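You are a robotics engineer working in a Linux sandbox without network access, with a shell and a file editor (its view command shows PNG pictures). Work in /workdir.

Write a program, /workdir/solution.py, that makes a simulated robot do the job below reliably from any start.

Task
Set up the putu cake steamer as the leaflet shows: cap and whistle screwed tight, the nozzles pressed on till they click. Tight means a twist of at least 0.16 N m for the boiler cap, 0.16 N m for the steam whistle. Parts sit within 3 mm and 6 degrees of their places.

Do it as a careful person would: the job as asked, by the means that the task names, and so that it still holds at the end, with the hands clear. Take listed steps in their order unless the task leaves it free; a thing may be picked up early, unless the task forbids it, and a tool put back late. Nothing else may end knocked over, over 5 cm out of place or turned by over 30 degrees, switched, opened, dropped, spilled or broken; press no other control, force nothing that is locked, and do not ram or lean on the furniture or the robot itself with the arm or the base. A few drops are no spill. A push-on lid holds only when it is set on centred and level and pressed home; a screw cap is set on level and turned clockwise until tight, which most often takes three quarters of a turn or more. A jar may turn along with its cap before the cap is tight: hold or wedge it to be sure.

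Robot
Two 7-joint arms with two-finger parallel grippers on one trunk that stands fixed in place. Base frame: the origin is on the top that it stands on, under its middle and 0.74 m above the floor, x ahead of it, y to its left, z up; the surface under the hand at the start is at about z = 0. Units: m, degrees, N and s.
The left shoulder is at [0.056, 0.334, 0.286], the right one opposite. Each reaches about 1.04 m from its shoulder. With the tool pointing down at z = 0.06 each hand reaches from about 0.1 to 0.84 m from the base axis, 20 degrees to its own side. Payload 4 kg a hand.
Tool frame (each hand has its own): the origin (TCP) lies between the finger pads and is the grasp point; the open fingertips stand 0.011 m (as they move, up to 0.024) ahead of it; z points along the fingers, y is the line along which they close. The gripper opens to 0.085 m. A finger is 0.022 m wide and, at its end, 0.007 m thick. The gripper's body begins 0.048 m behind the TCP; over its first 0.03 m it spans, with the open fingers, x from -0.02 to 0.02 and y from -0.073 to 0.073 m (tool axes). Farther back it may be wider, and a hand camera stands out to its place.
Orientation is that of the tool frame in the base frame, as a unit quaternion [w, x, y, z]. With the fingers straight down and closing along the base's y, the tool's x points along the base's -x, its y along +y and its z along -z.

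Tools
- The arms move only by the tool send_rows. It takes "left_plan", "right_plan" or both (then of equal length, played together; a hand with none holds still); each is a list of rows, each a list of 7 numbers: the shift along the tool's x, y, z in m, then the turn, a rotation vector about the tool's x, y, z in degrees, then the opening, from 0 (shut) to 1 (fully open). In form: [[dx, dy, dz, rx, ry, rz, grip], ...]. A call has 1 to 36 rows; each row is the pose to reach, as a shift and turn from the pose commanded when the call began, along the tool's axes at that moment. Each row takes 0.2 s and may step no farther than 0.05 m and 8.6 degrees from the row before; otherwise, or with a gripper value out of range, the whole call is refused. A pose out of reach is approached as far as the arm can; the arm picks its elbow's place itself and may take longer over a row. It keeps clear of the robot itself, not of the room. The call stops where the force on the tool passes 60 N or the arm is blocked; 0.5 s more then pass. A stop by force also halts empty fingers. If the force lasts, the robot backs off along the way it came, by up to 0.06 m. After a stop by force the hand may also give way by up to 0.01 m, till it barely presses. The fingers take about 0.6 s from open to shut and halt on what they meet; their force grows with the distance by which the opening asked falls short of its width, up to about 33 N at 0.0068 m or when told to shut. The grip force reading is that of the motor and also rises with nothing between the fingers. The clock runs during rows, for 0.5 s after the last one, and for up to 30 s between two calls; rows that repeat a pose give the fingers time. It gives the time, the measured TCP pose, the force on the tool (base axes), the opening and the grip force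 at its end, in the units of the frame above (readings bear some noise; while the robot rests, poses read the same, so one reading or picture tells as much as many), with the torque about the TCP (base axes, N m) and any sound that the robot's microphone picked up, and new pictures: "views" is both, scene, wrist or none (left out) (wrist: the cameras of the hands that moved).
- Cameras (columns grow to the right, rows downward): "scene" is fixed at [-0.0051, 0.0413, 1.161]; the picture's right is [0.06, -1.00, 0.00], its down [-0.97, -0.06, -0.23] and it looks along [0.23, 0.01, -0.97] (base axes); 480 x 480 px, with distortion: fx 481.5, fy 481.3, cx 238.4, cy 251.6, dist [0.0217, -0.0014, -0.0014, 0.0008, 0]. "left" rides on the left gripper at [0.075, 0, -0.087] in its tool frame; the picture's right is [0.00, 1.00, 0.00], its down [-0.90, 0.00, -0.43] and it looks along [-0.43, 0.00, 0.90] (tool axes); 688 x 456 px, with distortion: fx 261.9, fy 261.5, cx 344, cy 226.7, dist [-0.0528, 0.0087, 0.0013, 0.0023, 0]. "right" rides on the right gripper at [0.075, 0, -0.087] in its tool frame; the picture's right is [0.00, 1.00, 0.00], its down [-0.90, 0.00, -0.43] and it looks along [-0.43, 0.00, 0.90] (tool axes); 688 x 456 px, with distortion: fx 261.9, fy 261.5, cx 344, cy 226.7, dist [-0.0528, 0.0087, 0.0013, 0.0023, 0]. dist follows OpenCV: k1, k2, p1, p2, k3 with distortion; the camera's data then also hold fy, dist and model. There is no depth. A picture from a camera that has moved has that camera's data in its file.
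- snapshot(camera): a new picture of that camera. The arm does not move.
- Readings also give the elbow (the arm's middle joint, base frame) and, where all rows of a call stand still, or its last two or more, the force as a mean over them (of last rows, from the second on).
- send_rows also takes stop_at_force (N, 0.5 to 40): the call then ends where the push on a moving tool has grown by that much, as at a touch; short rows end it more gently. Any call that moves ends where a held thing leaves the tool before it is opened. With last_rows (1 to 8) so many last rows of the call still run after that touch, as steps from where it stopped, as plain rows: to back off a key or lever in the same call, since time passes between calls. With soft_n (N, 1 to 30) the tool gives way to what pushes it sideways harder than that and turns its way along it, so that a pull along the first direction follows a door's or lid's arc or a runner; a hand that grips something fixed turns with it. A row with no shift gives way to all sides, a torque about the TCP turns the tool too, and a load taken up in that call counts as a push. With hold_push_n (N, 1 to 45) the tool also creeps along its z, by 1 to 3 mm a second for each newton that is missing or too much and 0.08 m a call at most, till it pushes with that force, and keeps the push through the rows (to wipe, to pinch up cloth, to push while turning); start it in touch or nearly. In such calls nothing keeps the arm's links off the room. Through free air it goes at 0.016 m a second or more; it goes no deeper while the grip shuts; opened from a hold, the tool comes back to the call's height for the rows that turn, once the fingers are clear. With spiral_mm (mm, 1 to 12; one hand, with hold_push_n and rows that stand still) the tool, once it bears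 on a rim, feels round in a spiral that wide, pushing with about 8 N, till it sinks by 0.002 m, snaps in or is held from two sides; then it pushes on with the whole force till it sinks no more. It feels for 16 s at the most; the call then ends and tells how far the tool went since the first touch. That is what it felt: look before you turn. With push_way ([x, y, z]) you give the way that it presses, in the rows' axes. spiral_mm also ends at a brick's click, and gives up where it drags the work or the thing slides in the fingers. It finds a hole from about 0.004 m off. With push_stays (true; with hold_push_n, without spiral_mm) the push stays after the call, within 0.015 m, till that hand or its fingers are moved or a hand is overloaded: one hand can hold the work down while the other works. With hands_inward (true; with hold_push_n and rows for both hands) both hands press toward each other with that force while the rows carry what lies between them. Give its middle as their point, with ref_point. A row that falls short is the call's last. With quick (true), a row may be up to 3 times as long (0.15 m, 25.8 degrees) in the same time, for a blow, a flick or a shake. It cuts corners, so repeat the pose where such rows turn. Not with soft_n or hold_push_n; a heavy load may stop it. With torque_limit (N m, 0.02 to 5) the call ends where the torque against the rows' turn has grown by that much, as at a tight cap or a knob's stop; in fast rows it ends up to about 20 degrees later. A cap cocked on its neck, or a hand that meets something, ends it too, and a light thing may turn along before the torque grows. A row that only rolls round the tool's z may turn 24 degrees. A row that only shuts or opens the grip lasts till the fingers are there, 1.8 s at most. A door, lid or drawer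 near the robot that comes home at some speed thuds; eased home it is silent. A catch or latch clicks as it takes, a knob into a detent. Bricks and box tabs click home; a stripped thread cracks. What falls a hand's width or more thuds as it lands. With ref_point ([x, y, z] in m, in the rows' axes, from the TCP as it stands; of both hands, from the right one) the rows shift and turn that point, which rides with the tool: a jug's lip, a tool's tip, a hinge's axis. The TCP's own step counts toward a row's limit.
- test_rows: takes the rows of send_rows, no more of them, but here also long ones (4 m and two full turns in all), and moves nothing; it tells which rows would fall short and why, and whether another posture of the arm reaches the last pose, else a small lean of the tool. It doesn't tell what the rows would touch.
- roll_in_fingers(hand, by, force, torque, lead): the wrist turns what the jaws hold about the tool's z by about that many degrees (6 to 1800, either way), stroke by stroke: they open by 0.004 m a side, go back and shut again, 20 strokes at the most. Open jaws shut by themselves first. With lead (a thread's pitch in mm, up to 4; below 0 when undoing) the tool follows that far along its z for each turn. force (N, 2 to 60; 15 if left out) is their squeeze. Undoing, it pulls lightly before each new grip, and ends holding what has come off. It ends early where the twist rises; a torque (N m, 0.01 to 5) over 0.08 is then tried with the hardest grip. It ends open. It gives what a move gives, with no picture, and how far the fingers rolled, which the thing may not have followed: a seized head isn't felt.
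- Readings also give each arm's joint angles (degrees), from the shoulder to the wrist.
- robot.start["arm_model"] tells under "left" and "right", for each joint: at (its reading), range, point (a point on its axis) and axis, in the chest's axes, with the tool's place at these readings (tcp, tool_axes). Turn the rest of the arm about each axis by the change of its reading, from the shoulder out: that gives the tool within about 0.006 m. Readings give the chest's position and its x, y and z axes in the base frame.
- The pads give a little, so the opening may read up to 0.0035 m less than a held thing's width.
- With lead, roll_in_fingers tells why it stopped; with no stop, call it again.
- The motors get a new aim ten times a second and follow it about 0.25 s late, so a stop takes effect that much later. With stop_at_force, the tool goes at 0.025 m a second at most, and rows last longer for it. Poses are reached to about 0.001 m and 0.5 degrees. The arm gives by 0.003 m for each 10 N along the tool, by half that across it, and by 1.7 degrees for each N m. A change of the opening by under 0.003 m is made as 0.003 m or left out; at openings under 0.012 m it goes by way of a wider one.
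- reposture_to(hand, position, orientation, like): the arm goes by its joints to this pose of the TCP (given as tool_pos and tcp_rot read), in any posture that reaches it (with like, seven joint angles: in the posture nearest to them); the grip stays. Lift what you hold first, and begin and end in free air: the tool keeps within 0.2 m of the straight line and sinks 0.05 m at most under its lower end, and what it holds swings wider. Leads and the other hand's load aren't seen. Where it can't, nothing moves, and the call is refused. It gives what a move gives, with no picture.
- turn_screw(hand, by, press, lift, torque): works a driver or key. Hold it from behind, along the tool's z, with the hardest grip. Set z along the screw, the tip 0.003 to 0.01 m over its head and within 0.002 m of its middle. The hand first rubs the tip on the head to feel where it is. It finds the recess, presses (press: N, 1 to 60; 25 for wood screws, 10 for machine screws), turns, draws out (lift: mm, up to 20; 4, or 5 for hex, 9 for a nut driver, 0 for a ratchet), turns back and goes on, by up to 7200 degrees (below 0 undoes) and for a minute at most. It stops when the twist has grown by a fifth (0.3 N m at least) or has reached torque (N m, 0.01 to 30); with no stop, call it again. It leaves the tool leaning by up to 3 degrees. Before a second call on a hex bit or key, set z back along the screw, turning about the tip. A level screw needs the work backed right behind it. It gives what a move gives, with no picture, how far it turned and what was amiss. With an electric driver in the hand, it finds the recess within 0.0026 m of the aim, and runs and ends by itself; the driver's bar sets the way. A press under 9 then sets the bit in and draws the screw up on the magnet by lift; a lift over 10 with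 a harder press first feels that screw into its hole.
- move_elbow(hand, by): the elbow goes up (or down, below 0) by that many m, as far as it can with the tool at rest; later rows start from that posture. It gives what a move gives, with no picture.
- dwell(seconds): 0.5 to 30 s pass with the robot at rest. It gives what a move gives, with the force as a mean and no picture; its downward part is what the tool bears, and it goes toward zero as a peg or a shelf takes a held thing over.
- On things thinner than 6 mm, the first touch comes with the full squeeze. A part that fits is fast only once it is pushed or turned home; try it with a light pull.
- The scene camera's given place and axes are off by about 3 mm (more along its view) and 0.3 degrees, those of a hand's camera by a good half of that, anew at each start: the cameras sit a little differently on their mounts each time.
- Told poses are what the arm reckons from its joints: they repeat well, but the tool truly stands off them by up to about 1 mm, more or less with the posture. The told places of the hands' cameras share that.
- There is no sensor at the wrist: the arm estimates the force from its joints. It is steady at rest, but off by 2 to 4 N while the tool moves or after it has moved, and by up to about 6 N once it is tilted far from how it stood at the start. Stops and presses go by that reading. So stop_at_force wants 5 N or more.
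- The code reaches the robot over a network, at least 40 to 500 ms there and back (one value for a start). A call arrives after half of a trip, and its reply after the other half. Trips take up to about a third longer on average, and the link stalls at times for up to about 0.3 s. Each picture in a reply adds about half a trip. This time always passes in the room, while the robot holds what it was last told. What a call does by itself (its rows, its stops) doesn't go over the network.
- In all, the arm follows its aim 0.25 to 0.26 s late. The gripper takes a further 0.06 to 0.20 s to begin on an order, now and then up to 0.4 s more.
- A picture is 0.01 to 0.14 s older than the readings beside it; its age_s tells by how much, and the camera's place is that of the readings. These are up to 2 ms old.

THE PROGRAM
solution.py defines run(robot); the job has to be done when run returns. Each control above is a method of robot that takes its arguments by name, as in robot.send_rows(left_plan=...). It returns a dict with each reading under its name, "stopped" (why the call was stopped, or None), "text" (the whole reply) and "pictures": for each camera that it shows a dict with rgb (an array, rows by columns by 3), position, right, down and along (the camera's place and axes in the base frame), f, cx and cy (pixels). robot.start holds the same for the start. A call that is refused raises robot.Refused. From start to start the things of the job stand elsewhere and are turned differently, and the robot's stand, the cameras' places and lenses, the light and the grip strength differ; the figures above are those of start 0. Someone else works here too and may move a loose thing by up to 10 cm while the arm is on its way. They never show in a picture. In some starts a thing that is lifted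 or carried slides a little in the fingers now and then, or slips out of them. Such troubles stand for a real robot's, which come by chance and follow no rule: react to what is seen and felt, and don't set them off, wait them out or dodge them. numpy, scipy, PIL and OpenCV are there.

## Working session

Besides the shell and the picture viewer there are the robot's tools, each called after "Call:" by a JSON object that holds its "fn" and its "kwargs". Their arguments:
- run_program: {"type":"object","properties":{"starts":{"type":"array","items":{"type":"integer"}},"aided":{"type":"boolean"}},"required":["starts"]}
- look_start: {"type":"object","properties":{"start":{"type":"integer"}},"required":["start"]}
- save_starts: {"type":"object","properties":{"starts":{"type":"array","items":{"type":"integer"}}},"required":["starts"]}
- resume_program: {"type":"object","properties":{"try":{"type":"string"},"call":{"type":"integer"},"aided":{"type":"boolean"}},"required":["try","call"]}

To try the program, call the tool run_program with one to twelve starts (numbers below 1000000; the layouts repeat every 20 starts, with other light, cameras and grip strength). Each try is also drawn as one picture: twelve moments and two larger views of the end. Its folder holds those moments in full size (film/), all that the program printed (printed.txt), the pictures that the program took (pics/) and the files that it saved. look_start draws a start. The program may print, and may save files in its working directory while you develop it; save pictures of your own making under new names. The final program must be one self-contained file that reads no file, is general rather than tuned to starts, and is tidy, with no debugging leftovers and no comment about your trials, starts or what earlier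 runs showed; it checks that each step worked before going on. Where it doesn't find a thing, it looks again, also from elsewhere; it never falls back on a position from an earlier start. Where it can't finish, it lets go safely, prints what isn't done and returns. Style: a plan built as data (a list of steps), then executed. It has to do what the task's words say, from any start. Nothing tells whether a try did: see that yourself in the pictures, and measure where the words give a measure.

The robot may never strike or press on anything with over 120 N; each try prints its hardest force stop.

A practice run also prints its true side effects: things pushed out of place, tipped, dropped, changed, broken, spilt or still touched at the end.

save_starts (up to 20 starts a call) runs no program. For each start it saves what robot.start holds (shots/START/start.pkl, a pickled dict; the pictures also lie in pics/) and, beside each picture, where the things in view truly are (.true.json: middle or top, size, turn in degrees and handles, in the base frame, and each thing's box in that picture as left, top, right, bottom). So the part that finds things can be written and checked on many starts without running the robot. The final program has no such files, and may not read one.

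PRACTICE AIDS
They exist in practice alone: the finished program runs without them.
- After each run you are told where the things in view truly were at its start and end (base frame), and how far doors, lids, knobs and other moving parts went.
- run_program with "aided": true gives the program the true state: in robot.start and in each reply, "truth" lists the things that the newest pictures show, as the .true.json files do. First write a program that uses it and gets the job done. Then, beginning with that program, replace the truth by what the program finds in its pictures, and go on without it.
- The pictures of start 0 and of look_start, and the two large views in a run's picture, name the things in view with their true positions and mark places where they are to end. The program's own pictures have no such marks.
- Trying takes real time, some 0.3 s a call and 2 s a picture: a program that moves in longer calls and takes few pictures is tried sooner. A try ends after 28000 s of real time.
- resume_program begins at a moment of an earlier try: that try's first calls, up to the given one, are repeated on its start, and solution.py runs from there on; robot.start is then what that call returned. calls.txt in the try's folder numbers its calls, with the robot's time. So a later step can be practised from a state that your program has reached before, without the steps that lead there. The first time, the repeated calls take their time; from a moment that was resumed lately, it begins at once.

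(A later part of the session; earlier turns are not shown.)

```bash
cd /workdir/dev && cat m3*.py m4*.py
```

```text
# ---------------------------------------------------------------- the things of the job

class Solid:
    """A solid of revolution about its z axis, given by its profile of (radius, height) in mm."""

    def __init__(self, profile, bore=0.0, marks=(), faint=()):
        self.profile, self.bore = np.array(profile) / 1000, bore / 1000
        self.height, self.radius = self.profile[-1, 1], self.profile[:, 0].max()
        rings = [r for r in profile if r not in faint] + list(marks)
        self.rings = np.array(rings + ([(bore, 0), (bore, profile[-1][1])] if bore else [])) / 1000
        self.drums = []
        for (r0, z0), (r1, z1) in zip(self.profile, self.profile[1:]):
            if z1 > z0 and self.drums and self.drums[-1][0] == max(r0, r1):
                self.drums[-1][2] = z1
            elif z1 > z0:
                self.drums.append([max(r0, r1), z0, z1])

    def radius_at(self, z):
        heights = self.profile[:, 1] + 1e-7 * np.arange(len(self.profile))
        return np.interp(z, heights, self.profile[:, 0], left=0, right=0)

    def distance(self, points):
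        r, z = np.hypot(points[..., 0], points[..., 1]), points[..., 2]
        return np.min([outside(r - radius, np.maximum(low - z, z - high)) for radius, low, high in self.drums], 0)

    def blocks(self, points, eye):
        """Which points the solid hides from the eye."""
        steps = np.geomspace(0.001, 0.09, 22)[:, None]
        along = points[:, None] + unit(eye - points)[:, None] * steps
        r, z = np.hypot(along[..., 0], along[..., 1]), along[..., 2]
        solid = np.minimum(self.radius_at(z - 2e-4), self.radius_at(z + 2e-4))
        return ((r < solid - 1e-4) & (r > self.bore * 1.01 - 1e-9)).any(1)

    def edges(self, eye):
        """Points and tangents of the rims and outlines that the eye sees."""
        points, tangents = [], []
        for r, z in self.rings:
            a = np.linspace(0, 2 * np.pi, int(10 + r * 2000), endpoint=False)
            points.append(np.c_[r * np.cos(a), r * np.sin(a), np.full_like(a, z)])
            tangents.append(np.c_[-np.sin(a), np.cos(a), 0 * a])
        for (r0, z0), (r1, z1) in zip(self.profile, self.profile[1:]):
            if r0 == r1 and np.hypot(*eye[:2]) > 1.2 * r0:
                z = np.linspace(z0, z1, int((z1 - z0) / 0.0025) + 3)[1:-1]
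                for side in (-1, 1):
                    a = np.arctan2(eye[1], eye[0]) + side * np.arccos(r0 / np.hypot(*eye[:2]))
                    points.append(np.c_[r0 * np.cos(a) + 0 * z, r0 * np.sin(a) + 0 * z, z])
                    tangents.append(np.tile(UP, (len(z), 1)))
        points, tangents = np.vstack(points), np.vstack(tangents)
        shown = ~self.blocks(points, eye)
        return points[shown], tangents[shown]

    def skin(self, eye):
        """Points spread evenly over the outer faces that are turned to the eye."""
        outline = np.vstack([[self.bore, 0], self.profile, [self.bore, self.height]])
        sides = np.diff(outline, axis=0)
        run = np.r_[0, np.cumsum(np.linalg.norm(sides, axis=1) * (outline[1:, 0] + outline[:-1, 0]) + 1e-9)]
        at, a = (np.arange(400) + 0.5) / 400 * run[-1], np.arange(400) * 2.39996
        r, z = np.interp(at, run, outline[:, 0]), np.interp(at, run, outline[:, 1])
        dr, dz = unit(sides)[np.searchsorted(run, at) - 1].T
        points, normals = np.c_[r * np.cos(a), r * np.sin(a), z], np.c_[dz * np.cos(a), dz * np.sin(a), -dr]
        points = points[(unit(eye - points) * normals).sum(1) > 0.45]
        return points[~self.blocks(points, eye)]


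class Box:
    """A box between two corners."""

    def __init__(self, low, high):
        self.middle, self.half = np.add(low, high) / 2, np.subtract(high, low) / 2

    def distance(self, points):
        return outside(*np.moveaxis(np.abs(points - self.middle) - self.half, -1, 0))


def outside(*overshoots):
    """The signed distance from a shape, given how far a point overshoots each of its square bounds."""
    return np.sqrt(sum(np.maximum(o, 0) ** 2 for o in overshoots)) + np.minimum(np.max(overshoots, 0), 0)


def rectangle(half_x, half_y, z, corner):
    """The straight sides of a level rectangle with rounded corners."""
    x, y = half_x - corner, half_y - corner
    sides = [[(-x, s * half_y, z), (x, s * half_y, z)] for s in (-1, 1)]
    return np.array(sides + [[(s * half_x, -y, z), (s * half_x, y, z)] for s in (-1, 1)])


@dataclass(eq=False)
class Kind:
    """A kind of part: how it looks, how it can come to rest, and where the fingers take it."""
    name: str
    solid: Solid
    hues: tuple         # bounds of its hue (0 is yellow, 90 red); none for bare steel
    rests: tuple        # tilts of its axis at rest; it is laid out in the first
    grip: tuple         # height on its axis, and how far the fingertips reach beyond that
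    lying_grip: tuple


BRASS = (-12, 24)
TUBE = Solid([(21, 0), (21, 75)], bore=16)
CAP = Kind("boiler cap", Solid([(20, 0), (21.5, 1.5), (21.5, 14.5), (19.5, 16.5)], faint=[(20, 0)]),
           (40, 110), (0, 90, 180), (0.008, 0.004), (0.008, 0.008))
WHISTLE = Kind("steam whistle", Solid([(14, 0), (14, 17), (7.5, 20), (7.5, 67), (4.5, 70)],
                                      marks=[(7.5, 37.3), (7.5, 40.5)]),
               BRASS, (97, 0), (0.009, 0.005), (0.036, 0.007))
NOZZLE = Kind("steam nozzle", Solid([(13, 0), (13, 15), (23.5, 15), (23.5, 22), (2.7, 22), (2.7, 36)],
                                    faint=[(13, 15), (2.7, 22)]),
              BRASS, (0, 55, 146), (0.0185, 0.0075), (0.0185, 0.007))
DISC = Kind("sieve disc", Solid([(15, 0), (15, 9), (13, 11)], bore=3.7, faint=[(13, 11)]),
            (), (0, 90, 180), (0.0045, 0.003), (0.0055, 0.006))
GREEN_TUBE = Kind("green tube", TUBE, (-45, -3), (0, 90), (0.055, 0.014), (0.05, 0.009))
YELLOW_TUBE = Kind("yellow tube", TUBE, (0, 27), (0, 90), (0.055, 0.014), (0.05, 0.009))

BOILER_TOP = 0.115
BOILER_BOXES = [Box((-0.128, -0.085, 0), (0.128, 0.085, BOILER_TOP)), Box((-0.12, -0.095, 0), (0.12, 0.095, 0.02))]
BOILER_RIM = Outline(rectangle(0.127, 0.084, 0.112, 0.008), 0.012)
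NECK = Solid([(16, 0), (16, 18.5), (14, 20)], faint=[(16, 0)])
STUD = Solid([(11, 0), (11, 4), (4.8, 4), (4.8, 13.6), (3.9, 14.5)], faint=[(4.8, 4), (4.8, 13.6)])
STUB = Solid([(4.8, 0), (4.8, 10.2), (3.1, 11.7)], faint=[(4.8, 10.2)])
# What stands on the boiler's top, and where in the boiler's own axes.
SOCKETS = {"neck": (NECK, (-0.075, 0.045)), "stud": (STUD, (0.075, 0.045)),
           "stub 1": (STUB, (-0.093, -0.042)), "stub 2": (STUB, (-0.031, -0.042)),
           "stub 3": (STUB, (0.031, -0.042)), "stub 4": (STUB, (0.093, -0.042))}

TRAY_FLOOR, TRAY_HALF = 0.004, np.array([0.135, 0.15])
TRAY_RIM = Outline(np.vstack([rectangle(*TRAY_HALF - inset, 0.013, 0.02) for inset in (0.0005, 0.005)]), 0.02)
TRAY_WALLS = [Box((*(s * TRAY_HALF - 0.007 * (s > 0)), 0), (*(e * TRAY_HALF + 0.007 * (e < 0)), 0.018))
              for s, e in np.array([[(-1, -1), (-1, 1)], [(1, -1), (1, 1)], [(-1, -1), (1, -1)], [(-1, 1), (1, 1)]])]
LEAFLET_SLOPE = turn([0, 1, 0], 26.8)
LEAFLET_BOARD = Box((0, -0.21, 0), (0.15, 0.21, 0.297))
LEAFLET_RIM = Outline(np.array([[(0, -0.21, 0), (0, 0.21, 0)]] + [[(0, y, 0), (0, y, 0.29)] for y in (-0.21, 0.21)]),
                      0.024)


@dataclass(eq=False)
class Thing:
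    """A part with the middle of its base and its axis, in the base frame or in a tool's."""
    kind: Kind
    origin: np.ndarray
    axis: np.ndarray

    @property
    def middle(self):
        return self.origin + self.axis * self.kind.solid.height / 2

    @property
    def tilt(self):
        return angle_between(self.axis, UP)

    @property
    def stands(self):
        return not 25 < self.tilt < 160

    @property
    def grip(self):
        return self.kind.grip if self.stands else self.kind.lying_grip

    @property
    def body(self):
        return self.kind.solid, self.origin, turn_between(UP, self.axis)

    @property
    def lowest(self):
        r, z = self.kind.solid.profile.T
        return self.origin[2] + np.min(z * self.axis[2] - r * np.hypot(*self.axis[:2]))

    def nudged(self, values):
        """The thing shifted by the first three values and turned about its middle by the others."""
        axis = turn(values[3:], 1) @ self.axis
        return Thing(self.kind, self.middle + values[:3] - axis * self.kind.solid.height / 2, axis)

    def overlaps(self, other):
        return np.linalg.norm(self.middle - other.middle) < self.kind.solid.radius + other.kind.solid.radius - 0.004

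    def carried(self, position, frame):
        return Thing(self.kind, position + frame @ self.origin, frame @ self.axis)

    def seen_from(self, position, frame):
        return Thing(self.kind, (self.origin - position) @ frame, self.axis @ frame)


def resting(kind, place, tilt, heading=0.0):
    """A part that rests on the given place, with its middle over it."""
    axis = turn(UP, heading) @ turn([0, 1, 0], tilt) @ UP
    thing = Thing(kind, np.asarray(place, float) - axis * kind.solid.height / 2, axis)
    return Thing(kind, thing.origin + UP * (place[2] - thing.lowest), axis)



# ---------------------------------------------------------------- the arms' kinematics and bulk

# Balls that cover the upright arm: (joints before it, height over the shoulder, sideways, radius).
ARM_BALLS = np.array(
    [(0, z, 0, 0.05) for z in (-0.26, -0.21, -0.16)]
    + [(1, -0.09, 0, 0.055), (1, 0, -0.03, 0.055), (1, 0, 0.03, 0.055)]
    + [(2, z, 0, 0.06) for z in (0.08, 0.14, 0.2)] + [(3, z, 0, 0.06) for z in (0.27, 0.34)]
    + [(3, 0.42, -0.03, 0.055), (3, 0.42, 0.03, 0.055)]
    + [(4, z, 0, 0.052) for z in (0.5, 0.56, 0.62)] + [(5, 0.68, 0, 0.048)]
    + [(5, 0.735, -0.02, 0.045), (5, 0.735, 0.02, 0.045), (6, 0.79, 0, 0.046), (6, 0.84, 0, 0.042)])
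COLUMN_BALLS = 6
ELBOW_SWINGS = (0, -20, 20, -42, 42)


def hand_balls(gap):
    """Balls (x, y, z, radius) in the tool frame that cover the gripper and its cameras."""
    tip, balls = fingertip(gap), []
    for side in (-1, 1):
        pad = side * (gap / 2 + 0.0035)
        balls += [(x, pad, tip - back, 0.0036) for x in (-0.0075, 0, 0.0075)
                  for back in (0.0036, 0.011, 0.019)]
        balls += [(x, pad + side * 0.006, tip - back, 0.009) for x in (-0.004, 0.004)
                  for back in (0.026, 0.036)]
        knuckle = np.array([pad + side * 0.014, tip - 0.048])
        for y, z in np.linspace(knuckle, [side * (0.05 + 0.06 * gap), -0.085], 3):
            balls += [(x, y, z, 0.014) for x in (-0.007, 0.007)]
    balls += [(0, y, -0.068, 0.021) for y in (-0.02, 0, 0.02)]
    balls += [(0, 0, -0.105, 0.042), (0, 0, -0.14, 0.044), (0, 0, -0.175, 0.042)]
    balls += [(0.08, 0, -0.098, 0.028), (0.055, 0, -0.115, 0.022)]
    balls += [(0.055, y, -0.158, 0.028) for y in (-0.028, 0, 0.028)]
    return np.array(balls)


def axis_turns(axis, radians):
    k = np.cross(np.eye(3), axis)
    return np.eye(3) + np.sin(radians)[:, None, None] * k + (1 - np.cos(radians))[:, None, None] * (k @ k)


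class Kinematics:
    """A 7-joint arm; joint angles are in radians, in arrays with one posture to a row."""

    def __init__(self, model, chest):
        self.points = np.array(model["point"]) + chest
        self.axes = unit(np.array(model["axis"]))
        self.tcp, self.tool = np.array(model["tcp"]) + chest, np.array(model["tool_axes"]).T
        self.limits = np.radians(model["range"]).T
        upright = self.forward(-np.radians([model["at"]]))
        self.tcp, self.tool, self.points, self.axes = (a[0] for a in upright[:4])
        self.shoulder = np.array([*self.points[0, :2], self.points[1, 2]])
        self.sense = np.sign(self.axes[:, 1] + self.axes[:, 2])
        self.upper, self.fore = np.diff(self.points[[1, 3, 5], 2])
        self.wrist_to_tcp = self.tcp[2] - self.points[5, 2]

    def forward(self, q):
        """TCP, tool axes, the joints' points and axes, and the centres of the arm's balls."""
        frame, shift = np.tile(np.eye(3), (len(q), 1, 1)), np.zeros((len(q), 3))
        frames, shifts = [frame], [shift]
        for point, axis, angle in zip(self.points, self.axes, q.T):
            step = axis_turns(axis, angle)
            shift = shift + np.einsum("nij,nj->ni", frame, point - step @ point)
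            frame = frame @ step
            frames.append(frame)
            shifts.append(shift)
        frames, shifts = np.stack(frames, 1), np.stack(shifts, 1)
        link = ARM_BALLS[:, 0].astype(int)
        rest = np.array([*self.points[0, :2], self.points[1, 2]]) + ARM_BALLS[:, [0, 2, 1]] * [0, 1, 1]
        return (frame @ self.tcp + shift, frame @ self.tool,
                np.einsum("nkij,kj->nki", frames[:, :7], self.points) + shifts[:, :7],
                np.einsum("nkij,kj->nki", frames[:, :7], self.axes),
                np.einsum("nkij,kj->nki", frames[:, link], rest) + shifts[:, link])

    def follow(self, q, position, frame, rounds=4):
        """The postures nearest to q that reach the poses, and which of them do so within range."""
        q = q.copy()
        for _ in range(rounds):
            at, axes, points, joint_axes, _ = self.forward(q)
            miss = np.hstack([position - at, Rotation.from_matrix(frame @ axes.transpose(0, 2, 1)).as_rotvec()])
            jac = np.concatenate([np.cross(joint_axes, at[:, None] - points), joint_axes], 2)
            step = (jac @ np.linalg.solve(jac.transpose(0, 2, 1) @ jac + 1e-5 * np.eye(6), miss[..., None]))[..., 0]
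            q += step / np.maximum(1, np.abs(step).max(1, keepdims=True) / 0.3)
        return q, (np.linalg.norm(miss[:, :3], axis=1) < 0.002) & self.in_range(q)

    def in_range(self, q):
        spare = np.radians([6, 6, 6, 2.5, 6, 4, 6])
        within = ((q > self.limits[0] + spare) & (q < self.limits[1] - spare)).all(1)
        return within & (q[:, 3] > 0.35) & (np.abs(q[:, 5]) > 0.3)

    def awkwardness(self, q):
        """A cost that grows as the elbow swings out and as joints near the ends of their ranges."""
        to_end = np.minimum(q - self.limits[0], self.limits[1] - q)
        return 0.6 * q[:, 2] ** 2 + 3 * np.exp(-to_end / np.radians([8, 8, 8, 3, 8, 4, 8])).sum(1)

    def postures(self, positions, frames):
        """Elbow-up postures that reach the poses, and the index of the pose that each one reaches."""
        which = np.repeat(np.arange(len(positions)), len(ELBOW_SWINGS))
        reach = positions[which] - frames[which, :, 2] * self.wrist_to_tcp - self.shoulder
        bend = np.clip(((reach ** 2).sum(1) - self.upper ** 2 - self.fore ** 2) / (2 * self.upper * self.fore), -1, 1)
        q4, q3 = np.arccos(bend), np.tile(np.radians(ELBOW_SWINGS), len(positions))
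        ahead, aside = self.fore * np.sin(q4) * np.cos(q3), self.fore * np.sin(q4) * np.sin(q3)
        out = np.sqrt(np.maximum((reach[:, :2] ** 2).sum(1) - aside ** 2, 1e-6))
        q2 = np.arctan2(out, reach[:, 2]) - np.arctan2(ahead, self.upper + self.fore * bend)
        q1 = np.arctan2(reach[:, 1], reach[:, 0]) - np.arctan2(aside, out)
        forearm = Rotation.from_euler("ZYZ", np.c_[q1, q2, q3]).as_matrix() @ axis_turns([0, 1, 0], q4)
        w = forearm.transpose(0, 2, 1) @ frames[which] @ self.tool.T
        q5, q6 = np.arctan2(w[:, 1, 2], w[:, 0, 2]), np.arccos(np.clip(w[:, 2, 2], -1, 1))
        q7 = np.arctan2(w[:, 2, 1], -w[:, 2, 0])
        q = np.vstack([np.c_[q1, q2, q3, q4, q5, q6, q7], np.c_[q1, q2, q3, q4, q5 + np.pi, -q6, q7 + np.pi]])
        q, which = wrap(q * self.sense), np.tile(which, 2)
        near = (np.abs(q[:, 4]) < np.radians(110)) & self.in_range(q * 0.98)
        if not near.any():
            return q[near], which[near]
        q, good = self.follow(q[near], positions[which[near]], frames[which[near]], 3)
        return q[good], which[near][good]


def ball_distance(points, balls):
    flat = points.reshape(-1, 3)
    return (spatial.distance.cdist(flat, balls[:, :3]) - balls[:, 3]).min(1).reshape(points.shape[:-1])
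```

```bash
cd /workdir/dev && cat m5*.py m6*.py
```

```text
# ---------------------------------------------------------------- what is known of the room

LEVEL = np.eye(3)
NOWHERE = np.zeros(3)
CAMERA_POST = Box((-0.3, -0.075, 0), (0.065, 0.075, 0.14)), Box((-0.4, -0.05, 0), (0.04, 0.05, 1.2))


def wall_body(normal, offset):
    return Box((offset, -2, 0), (offset + 1, 2, 2)), NOWHERE, turn_between([1.0, 0, 0], normal)


class Room:
    """Everything that an arm must keep clear of, as bodies: (shape, origin, frame)."""

    def __init__(self):
        self.boiler = None              # its origin and frame, once it is found
        self.trays = []                 # origin and frame of each
        self.loose = []                 # parts that lie about
        self.stacks = {socket: [] for socket in SOCKETS}    # the fitted parts: (kind, height)
        # Until they are seen, the walls and the leaflet are taken to stand right beside the work.
        self.walls = {"left": wall_body([0, 1.0, 0], 0.47), "back": wall_body([1.0, 0, 0], 0.66)}
        self.leaflet = LEAFLET_BOARD, np.array([0.42, 0.3, 0]), LEAFLET_SLOPE

    def on_boiler(self, x, y, z):
        return self.boiler[0] + self.boiler[1] @ [x, y, z]

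    def fittings(self, socket, boiler=None):
        """The bodies at one socket of the boiler, from the lowest up."""
        origin, frame = boiler or self.boiler
        solid, place = SOCKETS[socket]
        layers = [(solid, BOILER_TOP)] + [(kind.solid, height) for kind, height in self.stacks[socket]]
        return [(shape, origin + frame @ [*place, height], frame) for shape, height in layers]

    def top(self, *sockets):
        """The height of the tallest body at these sockets, or at any."""
        return max(origin[2] + shape.height for socket in sockets or SOCKETS for shape, origin, _ in self.fittings(socket))

    def bodies(self, without=()):
        bodies = [self.leaflet, *self.walls.values()] + [(box, NOWHERE, LEVEL) for box in CAMERA_POST]
        bodies += [(wall, *tray) for tray in self.trays for wall in TRAY_WALLS]
        bodies += [thing.body for thing in self.loose if thing not in without]
        if self.boiler is None:
            return bodies + [(Box((0, -0.35, 0), (0.6, 0.35, 0.2)), NOWHERE, LEVEL)]
        bodies += [(box, *self.boiler) for box in BOILER_BOXES]
        return bodies + [body for socket in SOCKETS if socket not in without for body in self.fittings(socket)]

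    def distance(self, points, without=()):
        """How far the points are from the nearest body; the table itself is left out."""
        return body_distance(points, self.bodies(without))

    def has_space(self, thing):
        """Whether the thing could be there without being inside something else."""
        others = [body for body in self.bodies() if body[0] not in TRAY_WALLS]
        return body_distance(thing.middle + UP * 0.003, others) > min(thing.kind.solid.radius, 0.012) / 2

    def floor(self, point):
        """The height of what a part at this point would rest on."""
        if self.boiler and (np.abs((point - self.boiler[0]) @ self.boiler[1]) < BOILER_BOXES[0].half)[:2].all():
            return BOILER_TOP
        on_tray = any((np.abs((point - origin) @ frame)[:2] < TRAY_HALF).all() for origin, frame in self.trays)
        return TRAY_FLOOR if on_tray else 0.0

    def catching_tray(self, thing):
        """The tray whose rim runs through the thing's foot, or None."""
        for origin, frame in self.trays:
            foot = (thing.origin + thing.axis * 0.005 - origin) @ frame
            from_rim = abs(outside(*np.abs(foot[:2]) - TRAY_HALF + 0.02) - 0.017)
            if from_rim < thing.kind.solid.radius_at(0.005) - 0.002 and thing.lowest < 0.011:
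                return origin, frame
        return None

    def hider(self, without=(), extra=()):
        """A test of which points the room's bodies hide from a view."""
        bodies = self.bodies(without) + list(extra)
        return lambda view, points: hidden_by(bodies, view, points)


def body_distance(points, bodies):
    return np.min([shape.distance((points - origin) @ frame) for shape, origin, frame in bodies], 0)


def hidden_by(bodies, view, points):
    if not bodies:
        return np.zeros(len(points), bool)
    shares = np.linspace(0.15, 0.9, 26)[:, None] ** 2
    return (body_distance(points[:, None] + (view.eye - points)[:, None] * shares, bodies) < -0.0005).any(1)


# ---------------------------------------------------------------- finding things in pictures

MAP_STEP, MAP_MIDDLE = 0.002, np.array([0.34, 0.04, 0.0])
MAP = (MAP_MIDDLE + grid(MAP_STEP, 0.44, 0.72, 0)).reshape(441, 721, 3)
MAP_TURNS = 8
BOILER_SUPPORT, LIKENESS = 0.3, 0.33


def hue_and_depth(colours):
    """The hue (0 is yellow, 90 red) and how far from grey each colour is, whatever its brightness."""
    red, green, blue = np.moveaxis(np.log(colours + 4), -1, 0)
    return np.degrees(np.arctan2(red - green, green - blue)), np.hypot(red - green, green - blue)


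def edge_maps(view, height, widest=52):
    """Over a level plane: the evidence of edges in each direction, and where the view shows the plane."""
    points = MAP + UP * height
    seen = np.linalg.norm((points - view.eye)[..., :2], axis=2) < (view.eye[2] - height) * np.tan(np.radians(widest))
    seen[seen] = view.sees(points[seen])
    pixels = view.project(points[seen])
    along_x, along_y = (view.project(points[seen] + step) - pixels for step in 1e-4 * LEVEL[:2])
    maps = np.zeros((MAP_TURNS + 1, *seen.shape), np.float32)
    for i, a in enumerate(np.arange(MAP_TURNS) * np.pi / MAP_TURNS):
        along = unit(along_x * np.cos(a) + along_y * np.sin(a))
        maps[i][seen] = view.evidence(pixels, along[:, ::-1] * [-1, 1])
    maps[-1] = seen
    return maps


def match(maps, points, tangents, least_seen):
    """For each place on the map: the mean evidence along a flat pattern of edges laid there."""
    offsets = np.round(points[:, :2] / MAP_STEP).astype(int)
    turns = np.round(np.arctan2(tangents[:, 1], tangents[:, 0]) / np.pi * MAP_TURNS).astype(int) % MAP_TURNS
    x, y, width, height = cv2.boundingRect((maps[-1] > 0).astype(np.uint8))
    pad = np.abs(offsets).max()
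    padded = np.pad(maps[:, y:y + height, x:x + width], ((0, 0), (pad, pad), (pad, pad)))
    evidence, seen = np.zeros((2, height, width), np.float32)
    for (i, j), k in zip(offsets + pad, turns):
        evidence += padded[k, i:i + height, j:j + width]
        seen += padded[-1, i:i + height, j:j + width]
    scores = np.zeros(maps.shape[1:], np.float32)
    scores[y:y + height, x:x + width] = evidence / np.maximum(seen, least_seen * len(points))
    return scores


def best_matches(maps, pattern, headings, least_seen, count, apart):
    """The places and headings at which the pattern fits the map best, with their scores."""
    points, tangents = pattern
    scores = np.array([match(maps, points @ turn(UP, a).T, tangents @ turn(UP, a).T, least_seen) for a in headings])
    best = scores.max(0)
    peaks = np.argwhere((best == ndimage.maximum_filter(best, int(apart / MAP_STEP))) & (best > 0.1))
    peaks = peaks[np.argsort(-best[tuple(peaks.T)])[:count]]
    return [(MAP[i, j], headings[scores[:, i, j].argmax()], best[i, j]) for i, j in peaks]


def fit_pose(views, bodies, origin, frame, spread, **options):
    """Fits the level shift, the rise and the turn of an upright rig; bodies(origin, frame) lists its shapes."""
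    def pose(values):
        return origin + values[:3], turn(UP, values[3]) @ frame

    fit = fit_edges(views, lambda values, _: bodies(*pose(values)), spread, **options)
    return pose(fit.values), fit


def fit_thing(views, thing, spread, hidden=None, reaches=(2.5, 2, 1.5)):
    fit = fit_edges(views, lambda values, _: [thing.nudged(values).body], spread, reaches=reaches, hidden=hidden)
    return thing.nudged(fit.values), fit


def colour_share(view, thing, hidden):
    """How much of what the view shows of the thing has its kind's colour, and how much it shows."""
    solid, origin, frame = thing.body
    points = origin + solid.skin((view.eye - origin) @ frame) @ frame.T
    shown = view.sees(points) & ~hidden(view, points)
    if not shown.any():
        return 0.0, 0.0
    (hue, depth), hues = hue_and_depth(view.colours(points[shown])), thing.kind.hues
    right = (depth - 0.1) / 0.22 * (hue > hues[0]) * (hue < hues[1]) if hues else (0.55 - depth) / 0.2
    return float(np.clip(right, 0, 1).mean()), float(shown.mean())


def glimpses(view, room, kind, tilt, floor):
    """Places where the view seems to show a part of this kind at rest with this tilt: (score, thing)."""
    solid, origin, frame = resting(kind, UP * floor, tilt).body
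    points, tangents = solid.edges((UP * 100 - origin) @ frame)
    points, tangents = origin + points @ frame.T, tangents @ frame.T
    flat = np.abs(tangents[:, 2]) < 0.7
    if tilt % 180 == 0:
        flat &= points[:, 2] > np.median(points[:, 2]) - 0.004
    maps = edge_maps(view, np.median(points[flat, 2]))
    headings = np.arange(0, 360, 12) if tilt % 180 else [0]
    hidden = room.hider()
    for place, heading, score in best_matches(maps, (points[flat], tangents[flat]), headings, 0.8, 40, 0.012):
        under = room.floor(place)
        thing = resting(kind, place + UP * under, tilt, heading)
        if score > 0.3 and abs(under - floor) < 0.01 and room.has_space(thing):
            colour, shown = colour_share(view, thing, hidden)
            if colour > 0.35 and shown > 0.5:
                yield score * colour, thing


def shows(view, thing, hidden):
    return angle_between(view.eye - thing.middle, UP) < 52 and colour_share(view, thing, hidden)[1] > 0.5


def examine(views, thing, hidden, spread=(0.002, 0.002, 0.001, 1.5, 1.5, 4), search=0.005, expected=False):
    """Fits the thing in the views that show it well; gives it back with its likeness, from 0 to 1.

    Where the thing is expected to be there, its colour counts for less, as shade changes it.
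    """
    views = [view for view in views if shows(view, thing, hidden)]
    if not views:
        return thing, 0.0
    guesses = []
    for heading in (0,) if thing.stands else (-6, 0, 6):
        turned = thing.nudged(np.r_[NOWHERE, UP * heading])
        shift, score = best_shift(views, lambda _: [turned.body], grid(0.001, search, search, 0), hidden)
        guesses.append((score, turned.nudged(np.r_[shift, NOWHERE])))
    thing, fit = fit_thing(views, max(guesses, key=lambda guess: guess[0])[1], spread, hidden)
    colour = np.mean([colour_share(view, thing, hidden)[0] for view in views])
    return thing, fit.support * (0.75 + 0.25 * colour if expected else colour)


def find_parts(views, room, kind, tilts, floors=(0.002,)):
    """The parts of one kind that the views show and the room doesn't hold yet, the likeliest first."""
    found, hidden = [], room.hider()
    for tilt, floor in product(tilts, floors):
        seen, tried = [glimpse for view in views for glimpse in glimpses(view, room, kind, tilt, floor)], []
        for _, thing in sorted(seen, key=lambda glimpse: -glimpse[0]):
            if len(tried) < 12 and all(np.linalg.norm(thing.origin - other.origin) > 0.008 for other in tried):
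                tried.append(thing)
        found += [examine(views, thing, hidden) for thing in tried]
    parts = []
    for thing, likeness in sorted(found, key=lambda f: -f[1]):
        if likeness > LIKENESS and not any(thing.overlaps(other) for other in parts):
            parts.append(thing)
    return parts


def boiler_marks(room, origin, frame):
    """The topmost body at each socket of a boiler that stands so."""
    return [room.fittings(socket, (origin, frame))[-1] for socket in SOCKETS]


def fit_boiler(views, room, origin, frame, hidden=None):
    """The boiler's pose near the given one, by what stands on its top, and how well that fits."""
    shift, _ = best_shift(views, lambda _: boiler_marks(room, origin, frame), grid(0.001, 0.006, 0.006, 0), hidden)
    return fit_pose(views, lambda o, f: boiler_marks(room, o, f), (origin + shift) * [1, 1, 0], frame,
                    [0.002, 0.002, 0.0002, 0.8], hidden=hidden)


def find_boiler(views, room):
    """The boiler's origin and frame, or None."""
    maps = sum(edge_maps(view, BOILER_RIM.points[0, 2]) for view in views)
    pattern, best, best_pose = (BOILER_RIM.points, BOILER_RIM.tangents), BOILER_SUPPORT, None
    for place, heading, _ in best_matches(maps, pattern, np.arange(0, 180, 3), 0.7, 5, 0.03):
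        (origin, frame), _ = fit_pose(views, lambda o, f: [(BOILER_RIM, o, f)], place, turn(UP, heading),
                                      [0.004, 0.004, 0.0005, 2])
        for way_round in (0, 180):
            pose, fit = fit_boiler(views, room, origin, turn(UP, way_round) @ frame)
            whole = sum(len(shape.edges(UP)[0]) for shape, _, _ in boiler_marks(room, *pose))
            score = fit.support * min(1.0, fit.count / (0.8 * whole))
            if score > best:
                best, best_pose = score, pose
    return best_pose


def find_trays(views, room):
    maps = sum(edge_maps(view, TRAY_RIM.points[0, 2]) for view in views)
    matches = best_matches(maps, (TRAY_RIM.points, TRAY_RIM.tangents), np.arange(-24, 25, 2), 1.0, 2, 0.4)
    return [fit_pose(views, lambda o, f: [(TRAY_RIM, o, f)], place, turn(UP, heading), [0.003, 0.003, 0.0003, 1],
                     hidden=room.hider())[0] for place, heading, score in matches if score > 0.55]


def find_leaflet(views):
    """The body of the leaflet that leans at the back of the table, or None."""
    origins, found = np.array([0.5, 0.25, 0]) + grid(0.004, 0.12, 0.36, 0), []
    for heading in range(-8, 9, 2):
        frame = turn(UP, heading) @ LEAFLET_SLOPE
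        points, tangents = LEAFLET_RIM.points @ frame.T, LEAFLET_RIM.tangents @ frame.T
        total, seen = np.zeros((2, len(origins)))
        for view in views:
            pixels = view.project(points + origins[:, None])
            shown = view.sample(view.open, pixels)
            total += (view.evidence(pixels, view.normals(points + origins.mean(0), tangents)) * shown).sum(1)
            seen += shown.sum(1)
        scores = total / (seen + 20)
        found.append((scores.max(), origins[scores.argmax()], frame))
    score, origin, frame = max(found, key=lambda f: f[0])
    return (LEAFLET_BOARD, origin, frame) if score > 0.5 else None


def find_wall(views, normal, stretch):
    """The body of the green wall at which the table ends in this direction, or None."""
    offsets = np.arange(0.4, 0.9, 0.002)
    points = offsets[:, None, None] * normal + np.linspace(*stretch, 30)[:, None] * normal[[1, 0, 2]]
    green, seen = np.zeros((2, len(offsets)))
    for view in views:
        shown = view.sees(points)
        hue, depth = hue_and_depth(view.colours(points))
        green += (shown & (hue < -12) & (hue > -60) & (depth > 0.8)).sum(1)
        seen += shown.sum(1)
    share = green / np.maximum(seen, 1)
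    step = np.convolve(share, np.r_[np.ones(10), -np.ones(10)] / 10, "valid")
    return wall_body(normal, offsets[step.argmax() + 10] - 0.003) if step.max() > 0.4 else None


# ---------------------------------------------------------------- moving a hand

# Room wanted on a way through free air: around the arm, around the tool and under the tool;
# and by how much it may fall short of the room at the way's ends.
TRAVEL_MARGINS = (0.04, 0.04, 0.12, 0.002), (0.015, 0.02, 0.09, 0.004), (0.01, 0.01, 0.08, 0.008)
SAME_POSTURE = 0.08
REST_POSTURE = np.radians([0, -22, 0, 108, 0, 94, 150])


@dataclass
class Options:
    """Ways to go along one of several paths: the path's index, the posture at its free end, the cost."""
    which: np.ndarray
    postures: np.ndarray
    costs: np.ndarray


def travel_cost(a, b):
    farthest = np.abs(a - b).max(-1)
    return 0.4 * farthest + 0.6 * (farthest > SAME_POSTURE)


class Hand:
    """One arm with its gripper and camera; its moves are checked against the known room."""

    def __init__(self, name, robot, room):
        self.name, self.robot, self.room = name, robot, room
        self.arm = Kinematics(robot.start["arm_model"][name], np.array(robot.start["chest position"]))
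        self.other, self.mount = None, np.zeros(6)
        self.held = None                # the part in its fingers, in the tool frame
        self.post = None                # the balls that cover it while it has to stay at the work
        self.barred = []                # postures to which it found no way
        self.heard = ""
        self.read(robot.start)
        self.opening = float(np.clip(self.gap / FULL_GAP, 0, 1))

    def read(self, reply):
        self.position = np.array(reply[self.name + "_tool_pos"])
        self.frame = from_quaternion(reply[self.name + "_tcp_rot"])
        self.commanded = self.position, self.frame
        self.posture = np.radians(reply[self.name + "_joint angles"])
        self.gap = reply[self.name + "_finger_gap"]
        self.heard += str(reply.get("heard", ""))
        if self.held and self.gap < 0.008:
            thing, self.held = self.held.carried(self.position, self.frame), None
            raise Dropped(self, thing)
        return reply

    def call(self, control, **arguments):
        try:
            return self.read(getattr(self.robot, control)(**arguments))
        except self.robot.Refused as refusal:
            raise StepFailed(f"the {self.name} arm refused to move: {refusal}") from refusal

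    def look(self):
        return View(self.robot.snapshot(camera=self.name)["pictures"][self.name], self.gap, self.mount)

    def play(self, rows, **options):
        plan = [[*map(float, row), self.opening] for row in rows]
        return self.call("send_rows", **{self.name + "_plan": plan}, views="none", **options)

    def move(self, position, frame=None, step=0.025, **options):
        """Moves the tool along a straight line; tells whether nothing stopped it."""
        start, axes = self.commanded
        frame = axes if frame is None else frame
        row = np.r_[(position - start) @ axes, Rotation.from_matrix(axes.T @ frame).as_rotvec(degrees=True)]
        count = min(int(max(np.linalg.norm(row[:3]) / step, np.linalg.norm(row[3:5]) / 5, abs(row[5]) / 8)) + 1, 35)
        stopped = self.play(np.outer(np.r_[np.arange(1, count + 1) / count, 1], row), **options)["stopped"]
        if not stopped and self.is_at(position):
            self.commanded = position, frame
        return not stopped

    def is_at(self, position):
        return np.linalg.norm(self.position - position) < 0.0014

    def rise(self, by, **options):
        return self.move(self.commanded[0] + UP * by, **options)

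    def line_up(self, position, frame):
        """Moves the tool through free air to a pose, and trims what is left of the error."""
        for _ in range(3):
            if not self.move(position, frame):
                raise StepFailed(f"the {self.name} hand was stopped")
            if self.is_at(position):
                return

    def withdraw(self, gap):
        """Opens the empty fingers and lifts them off whatever is under them."""
        self.set_gap(gap)
        self.rise(np.clip(self.room.top() + 0.05 - self.position[2], 0.02, 0.1))

    def push_down(self, force, **options):
        return self.play(np.zeros((3, 6)), hold_push_n=force, push_way=(-UP @ self.frame).tolist(), **options)

    def set_gap(self, gap):
        opening = float(np.clip(gap / FULL_GAP, 0, 1))
        if opening != self.opening:
            self.opening, commanded = opening, self.commanded
            self.play(np.zeros((1, 6)))
            self.commanded = commanded

    def let_go(self):
        gap, self.held = self.gap + GRIP_PLAY, None
        self.set_gap(gap)

    def tool_balls(self):
        """The balls, in the tool frame, that cover the gripper and what it holds."""
        if self.held is None:
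            return hand_balls(self.gap)
        solid = self.held.kind.solid
        load = [[*(self.held.origin + self.held.axis * z), solid.radius] for z in np.linspace(0, solid.height, 4)]
        return np.vstack([hand_balls(self.gap), load])

    def balls(self, postures, tool_balls):
        """The centres of the arm's balls and of the given balls of the tool frame."""
        position, frame, _, _, arm = self.arm.forward(postures)
        return arm, position[:, None] + tool_balls[:, :3] @ frame.transpose(0, 2, 1)

    def bulk(self, posture=None, gap=None):
        """The balls that cover this arm, as it stands or in another posture."""
        tool = self.tool_balls() if gap is None else hand_balls(gap)
        arm, hand = self.balls((self.posture if posture is None else posture)[None], tool)
        return np.c_[np.vstack([arm[0], hand[0]]), np.r_[ARM_BALLS[:, 3], tool[:, 3]]]

    def options(self, path, gap, without=()):
        """Postures from which the tool can go along paths; path lists their poses, the free end last."""
        tool, bodies = hand_balls(gap), self.room.bodies(without)
        pads = tool[:, 3] < 0.004
        other = self.other.bulk(REST_POSTURE) + [0, 0, 0, 0.04] if self.other.post is None else self.other.post
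        robot = np.vstack([self.bulk()[:COLUMN_BALLS] + [0, 0, 0, 0.006], other])
        risk = np.zeros(len(path[0][0]))
        for positions, frames in path:
            centres = positions[:, None] + tool[:, :3] @ frames.transpose(0, 2, 1)
            centres = centres + np.outer(pads, UP * 0.005)
            clear = np.min([body_distance(centres, bodies), ball_distance(centres, robot),
                            centres[..., 2] + 0.01 * pads], 0) - tool[:, 3]
            risk = np.maximum(risk, hazard(clear[:, pads].min(1), 0.001, 0.002)
                              + hazard(clear[:, ~pads].min(1), 0.002, 0.005))
        which = np.flatnonzero(np.isfinite(risk))
        if len(which) == 0:
            return Options(which, np.empty((0, 7)), np.empty(0))
        postures, index = self.arm.postures(path[0][0][which], path[0][1][which])
        which, strain = which[index], np.zeros(len(index))
        for positions, frames in path:
            if len(which):
                postures, good = self.arm.follow(postures, positions[which], frames[which])
                arm = self.arm.forward(postures)[4][:, COLUMN_BALLS:]
                clear = np.min([body_distance(arm, bodies), ball_distance(arm, other), arm[..., 2]], 0)
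                clear -= ARM_BALLS[COLUMN_BALLS:, 3]
                strain = np.maximum(strain, hazard(clear.min(1), 0.008, 0.012) + self.arm.awkwardness(postures))
                good &= np.isfinite(strain)
                postures, which, strain = postures[good], which[good], strain[good]
        across = np.maximum(-np.sign(self.arm.shoulder[1]) * path[0][0][which, 1], 0)
        return Options(which, postures, risk[which] + strain + (across / 0.2) ** 2)

    def spare(self, postures):
        """The room left in each posture: around the arm, around the tool, and under the tool."""
        balls = self.tool_balls()
        arm, tool = self.balls(postures, balls)
        column = np.c_[arm[0, :COLUMN_BALLS], ARM_BALLS[:COLUMN_BALLS, 3]]
        arm, radii = arm[:, COLUMN_BALLS:], ARM_BALLS[COLUMN_BALLS:, 3]
        other = self.other.bulk() + [0, 0, 0, 0.015]
        around_arm = np.minimum(self.room.distance(arm), ball_distance(arm, other)) - radii
        around_tool = np.minimum(self.room.distance(tool), ball_distance(tool, np.vstack([other, column]))) - balls[:, 3]
        return around_arm.min(1), around_tool.min(1), (tool[..., 2] - balls[:, 3]).min(1)

    def route(self, goal):
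        """The postures to pass on a clear way to the goal, the roomier the better, or None."""
        return next(filter(None, (self.route_with(goal, margins) for margins in TRAVEL_MARGINS)), None)

    def route_with(self, goal, margins):
        ends = np.array([self.posture, goal])
        wanted = np.minimum(margins[:3], np.min(self.spare(ends), axis=1) - margins[3])
        position, frame = self.arm.forward(ends)[:2]
        nodes = list(ends)
        for rise in (0.04, 0.1, 0.18):
            raised, good = self.arm.follow(ends, position + UP * rise, frame, 8)
            nodes += list(raised[good])
        middle = ends.mean(0)
        for (lean, bend), heading in product(np.radians([(10, 100), (-5, 95)]),
                                             (middle[0], 0.6 * np.sign(self.arm.shoulder[1]))):
            wrists = [(0, np.pi - lean - bend, roll) for roll in (*ends[:, 6], middle[6])] + list(ends[:, 4:])
            nodes += [np.r_[heading, lean, 0, bend, wrist] for wrist in wrists]

        def clear(a, b):
            way = np.linspace(a, b, int(np.abs(b - a)[:6].max() / 0.04 + abs(b - a)[6] / 0.15) + 3)
            return (np.min(self.spare(way), axis=1) >= wanted).all()

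        reached, queue = set(), [(0.0, 0.0, [0])]
        while queue:
            _, cost, path = heapq.heappop(queue)
            if path[-1] in reached or (len(path) > 1 and not clear(nodes[path[-2]], nodes[path[-1]])):
                continue
            if path[-1] == 1:
                return [nodes[i] for i in path[1:]]
            reached.add(path[-1])
            for i, node in enumerate(nodes):
                longer = cost + 0.4 + np.abs(node - nodes[path[-1]]).max()
                heapq.heappush(queue, (longer + np.abs(goal - node).max(), longer, path + [i]))
        return None

    def travel(self, goal):
        """Goes to a posture through free air; the other arm makes way where it has to."""
        there = self.bulk(goal)
        crowded = (ball_distance(there[:, :3], self.other.bulk()) - there[:, 3]).min() < 0.12
        route = None if crowded else self.route(goal)
        if route is None:
            self.other.rest()
            route = self.route(goal)
        self.barred.append(goal)
        self.go_along(route)
        self.barred.pop()

    def go_along(self, route):
        if route is None:
            raise StepFailed(f"the {self.name} arm has no clear way")
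        for posture in route:
            self.swing_to(posture)

    def swing_to(self, posture, halvings=3):
        """Goes to a posture by the joints, in halves where the tool would stray too far for one call."""
        positions, frames = self.arm.forward(np.linspace(self.posture, posture, 12))[:2]
        strays = np.linalg.norm(positions - np.linspace(positions[0], positions[-1], 12), axis=1).max() > 0.15
        sinks = positions[:, 2].min() < positions[[0, -1], 2].min() - 0.035
        if not (halvings and (strays or sinks)):
            try:
                reply = self.read(self.robot.reposture_to(
                    hand=self.name, position=positions[-1].tolist(), orientation=to_quaternion(frames[-1]),
                    like=np.degrees(posture).tolist()))
            except self.robot.Refused as refusal:
                if not halvings:
                    raise StepFailed(f"the {self.name} arm refused to move: {refusal}") from refusal
            else:
                if reply["stopped"] or np.linalg.norm(self.position - positions[-1]) > 0.01:
                    raise StepFailed(f"the {self.name} arm was stopped on its way")
                self.commanded = positions[-1], frames[-1]
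                return
        for goal in ((self.posture + posture) / 2, posture):
            self.swing_to(goal, halvings - 1)

    def rest(self):
        """Folds the arm up over its own column, out of the other arm's way."""
        posture = np.r_[REST_POSTURE[:6], np.clip(self.posture[6], -REST_POSTURE[6], REST_POSTURE[6])]
        if self.post is None and np.abs(posture - self.posture).max() > 0.2:
            self.go_along(self.route(posture))


def hazard(clearance, least, fade):
    """The cost of passing something so closely."""
    return np.where(clearance > least, 4 * np.exp((least - np.maximum(clearance, least)) / fade), np.inf)
```

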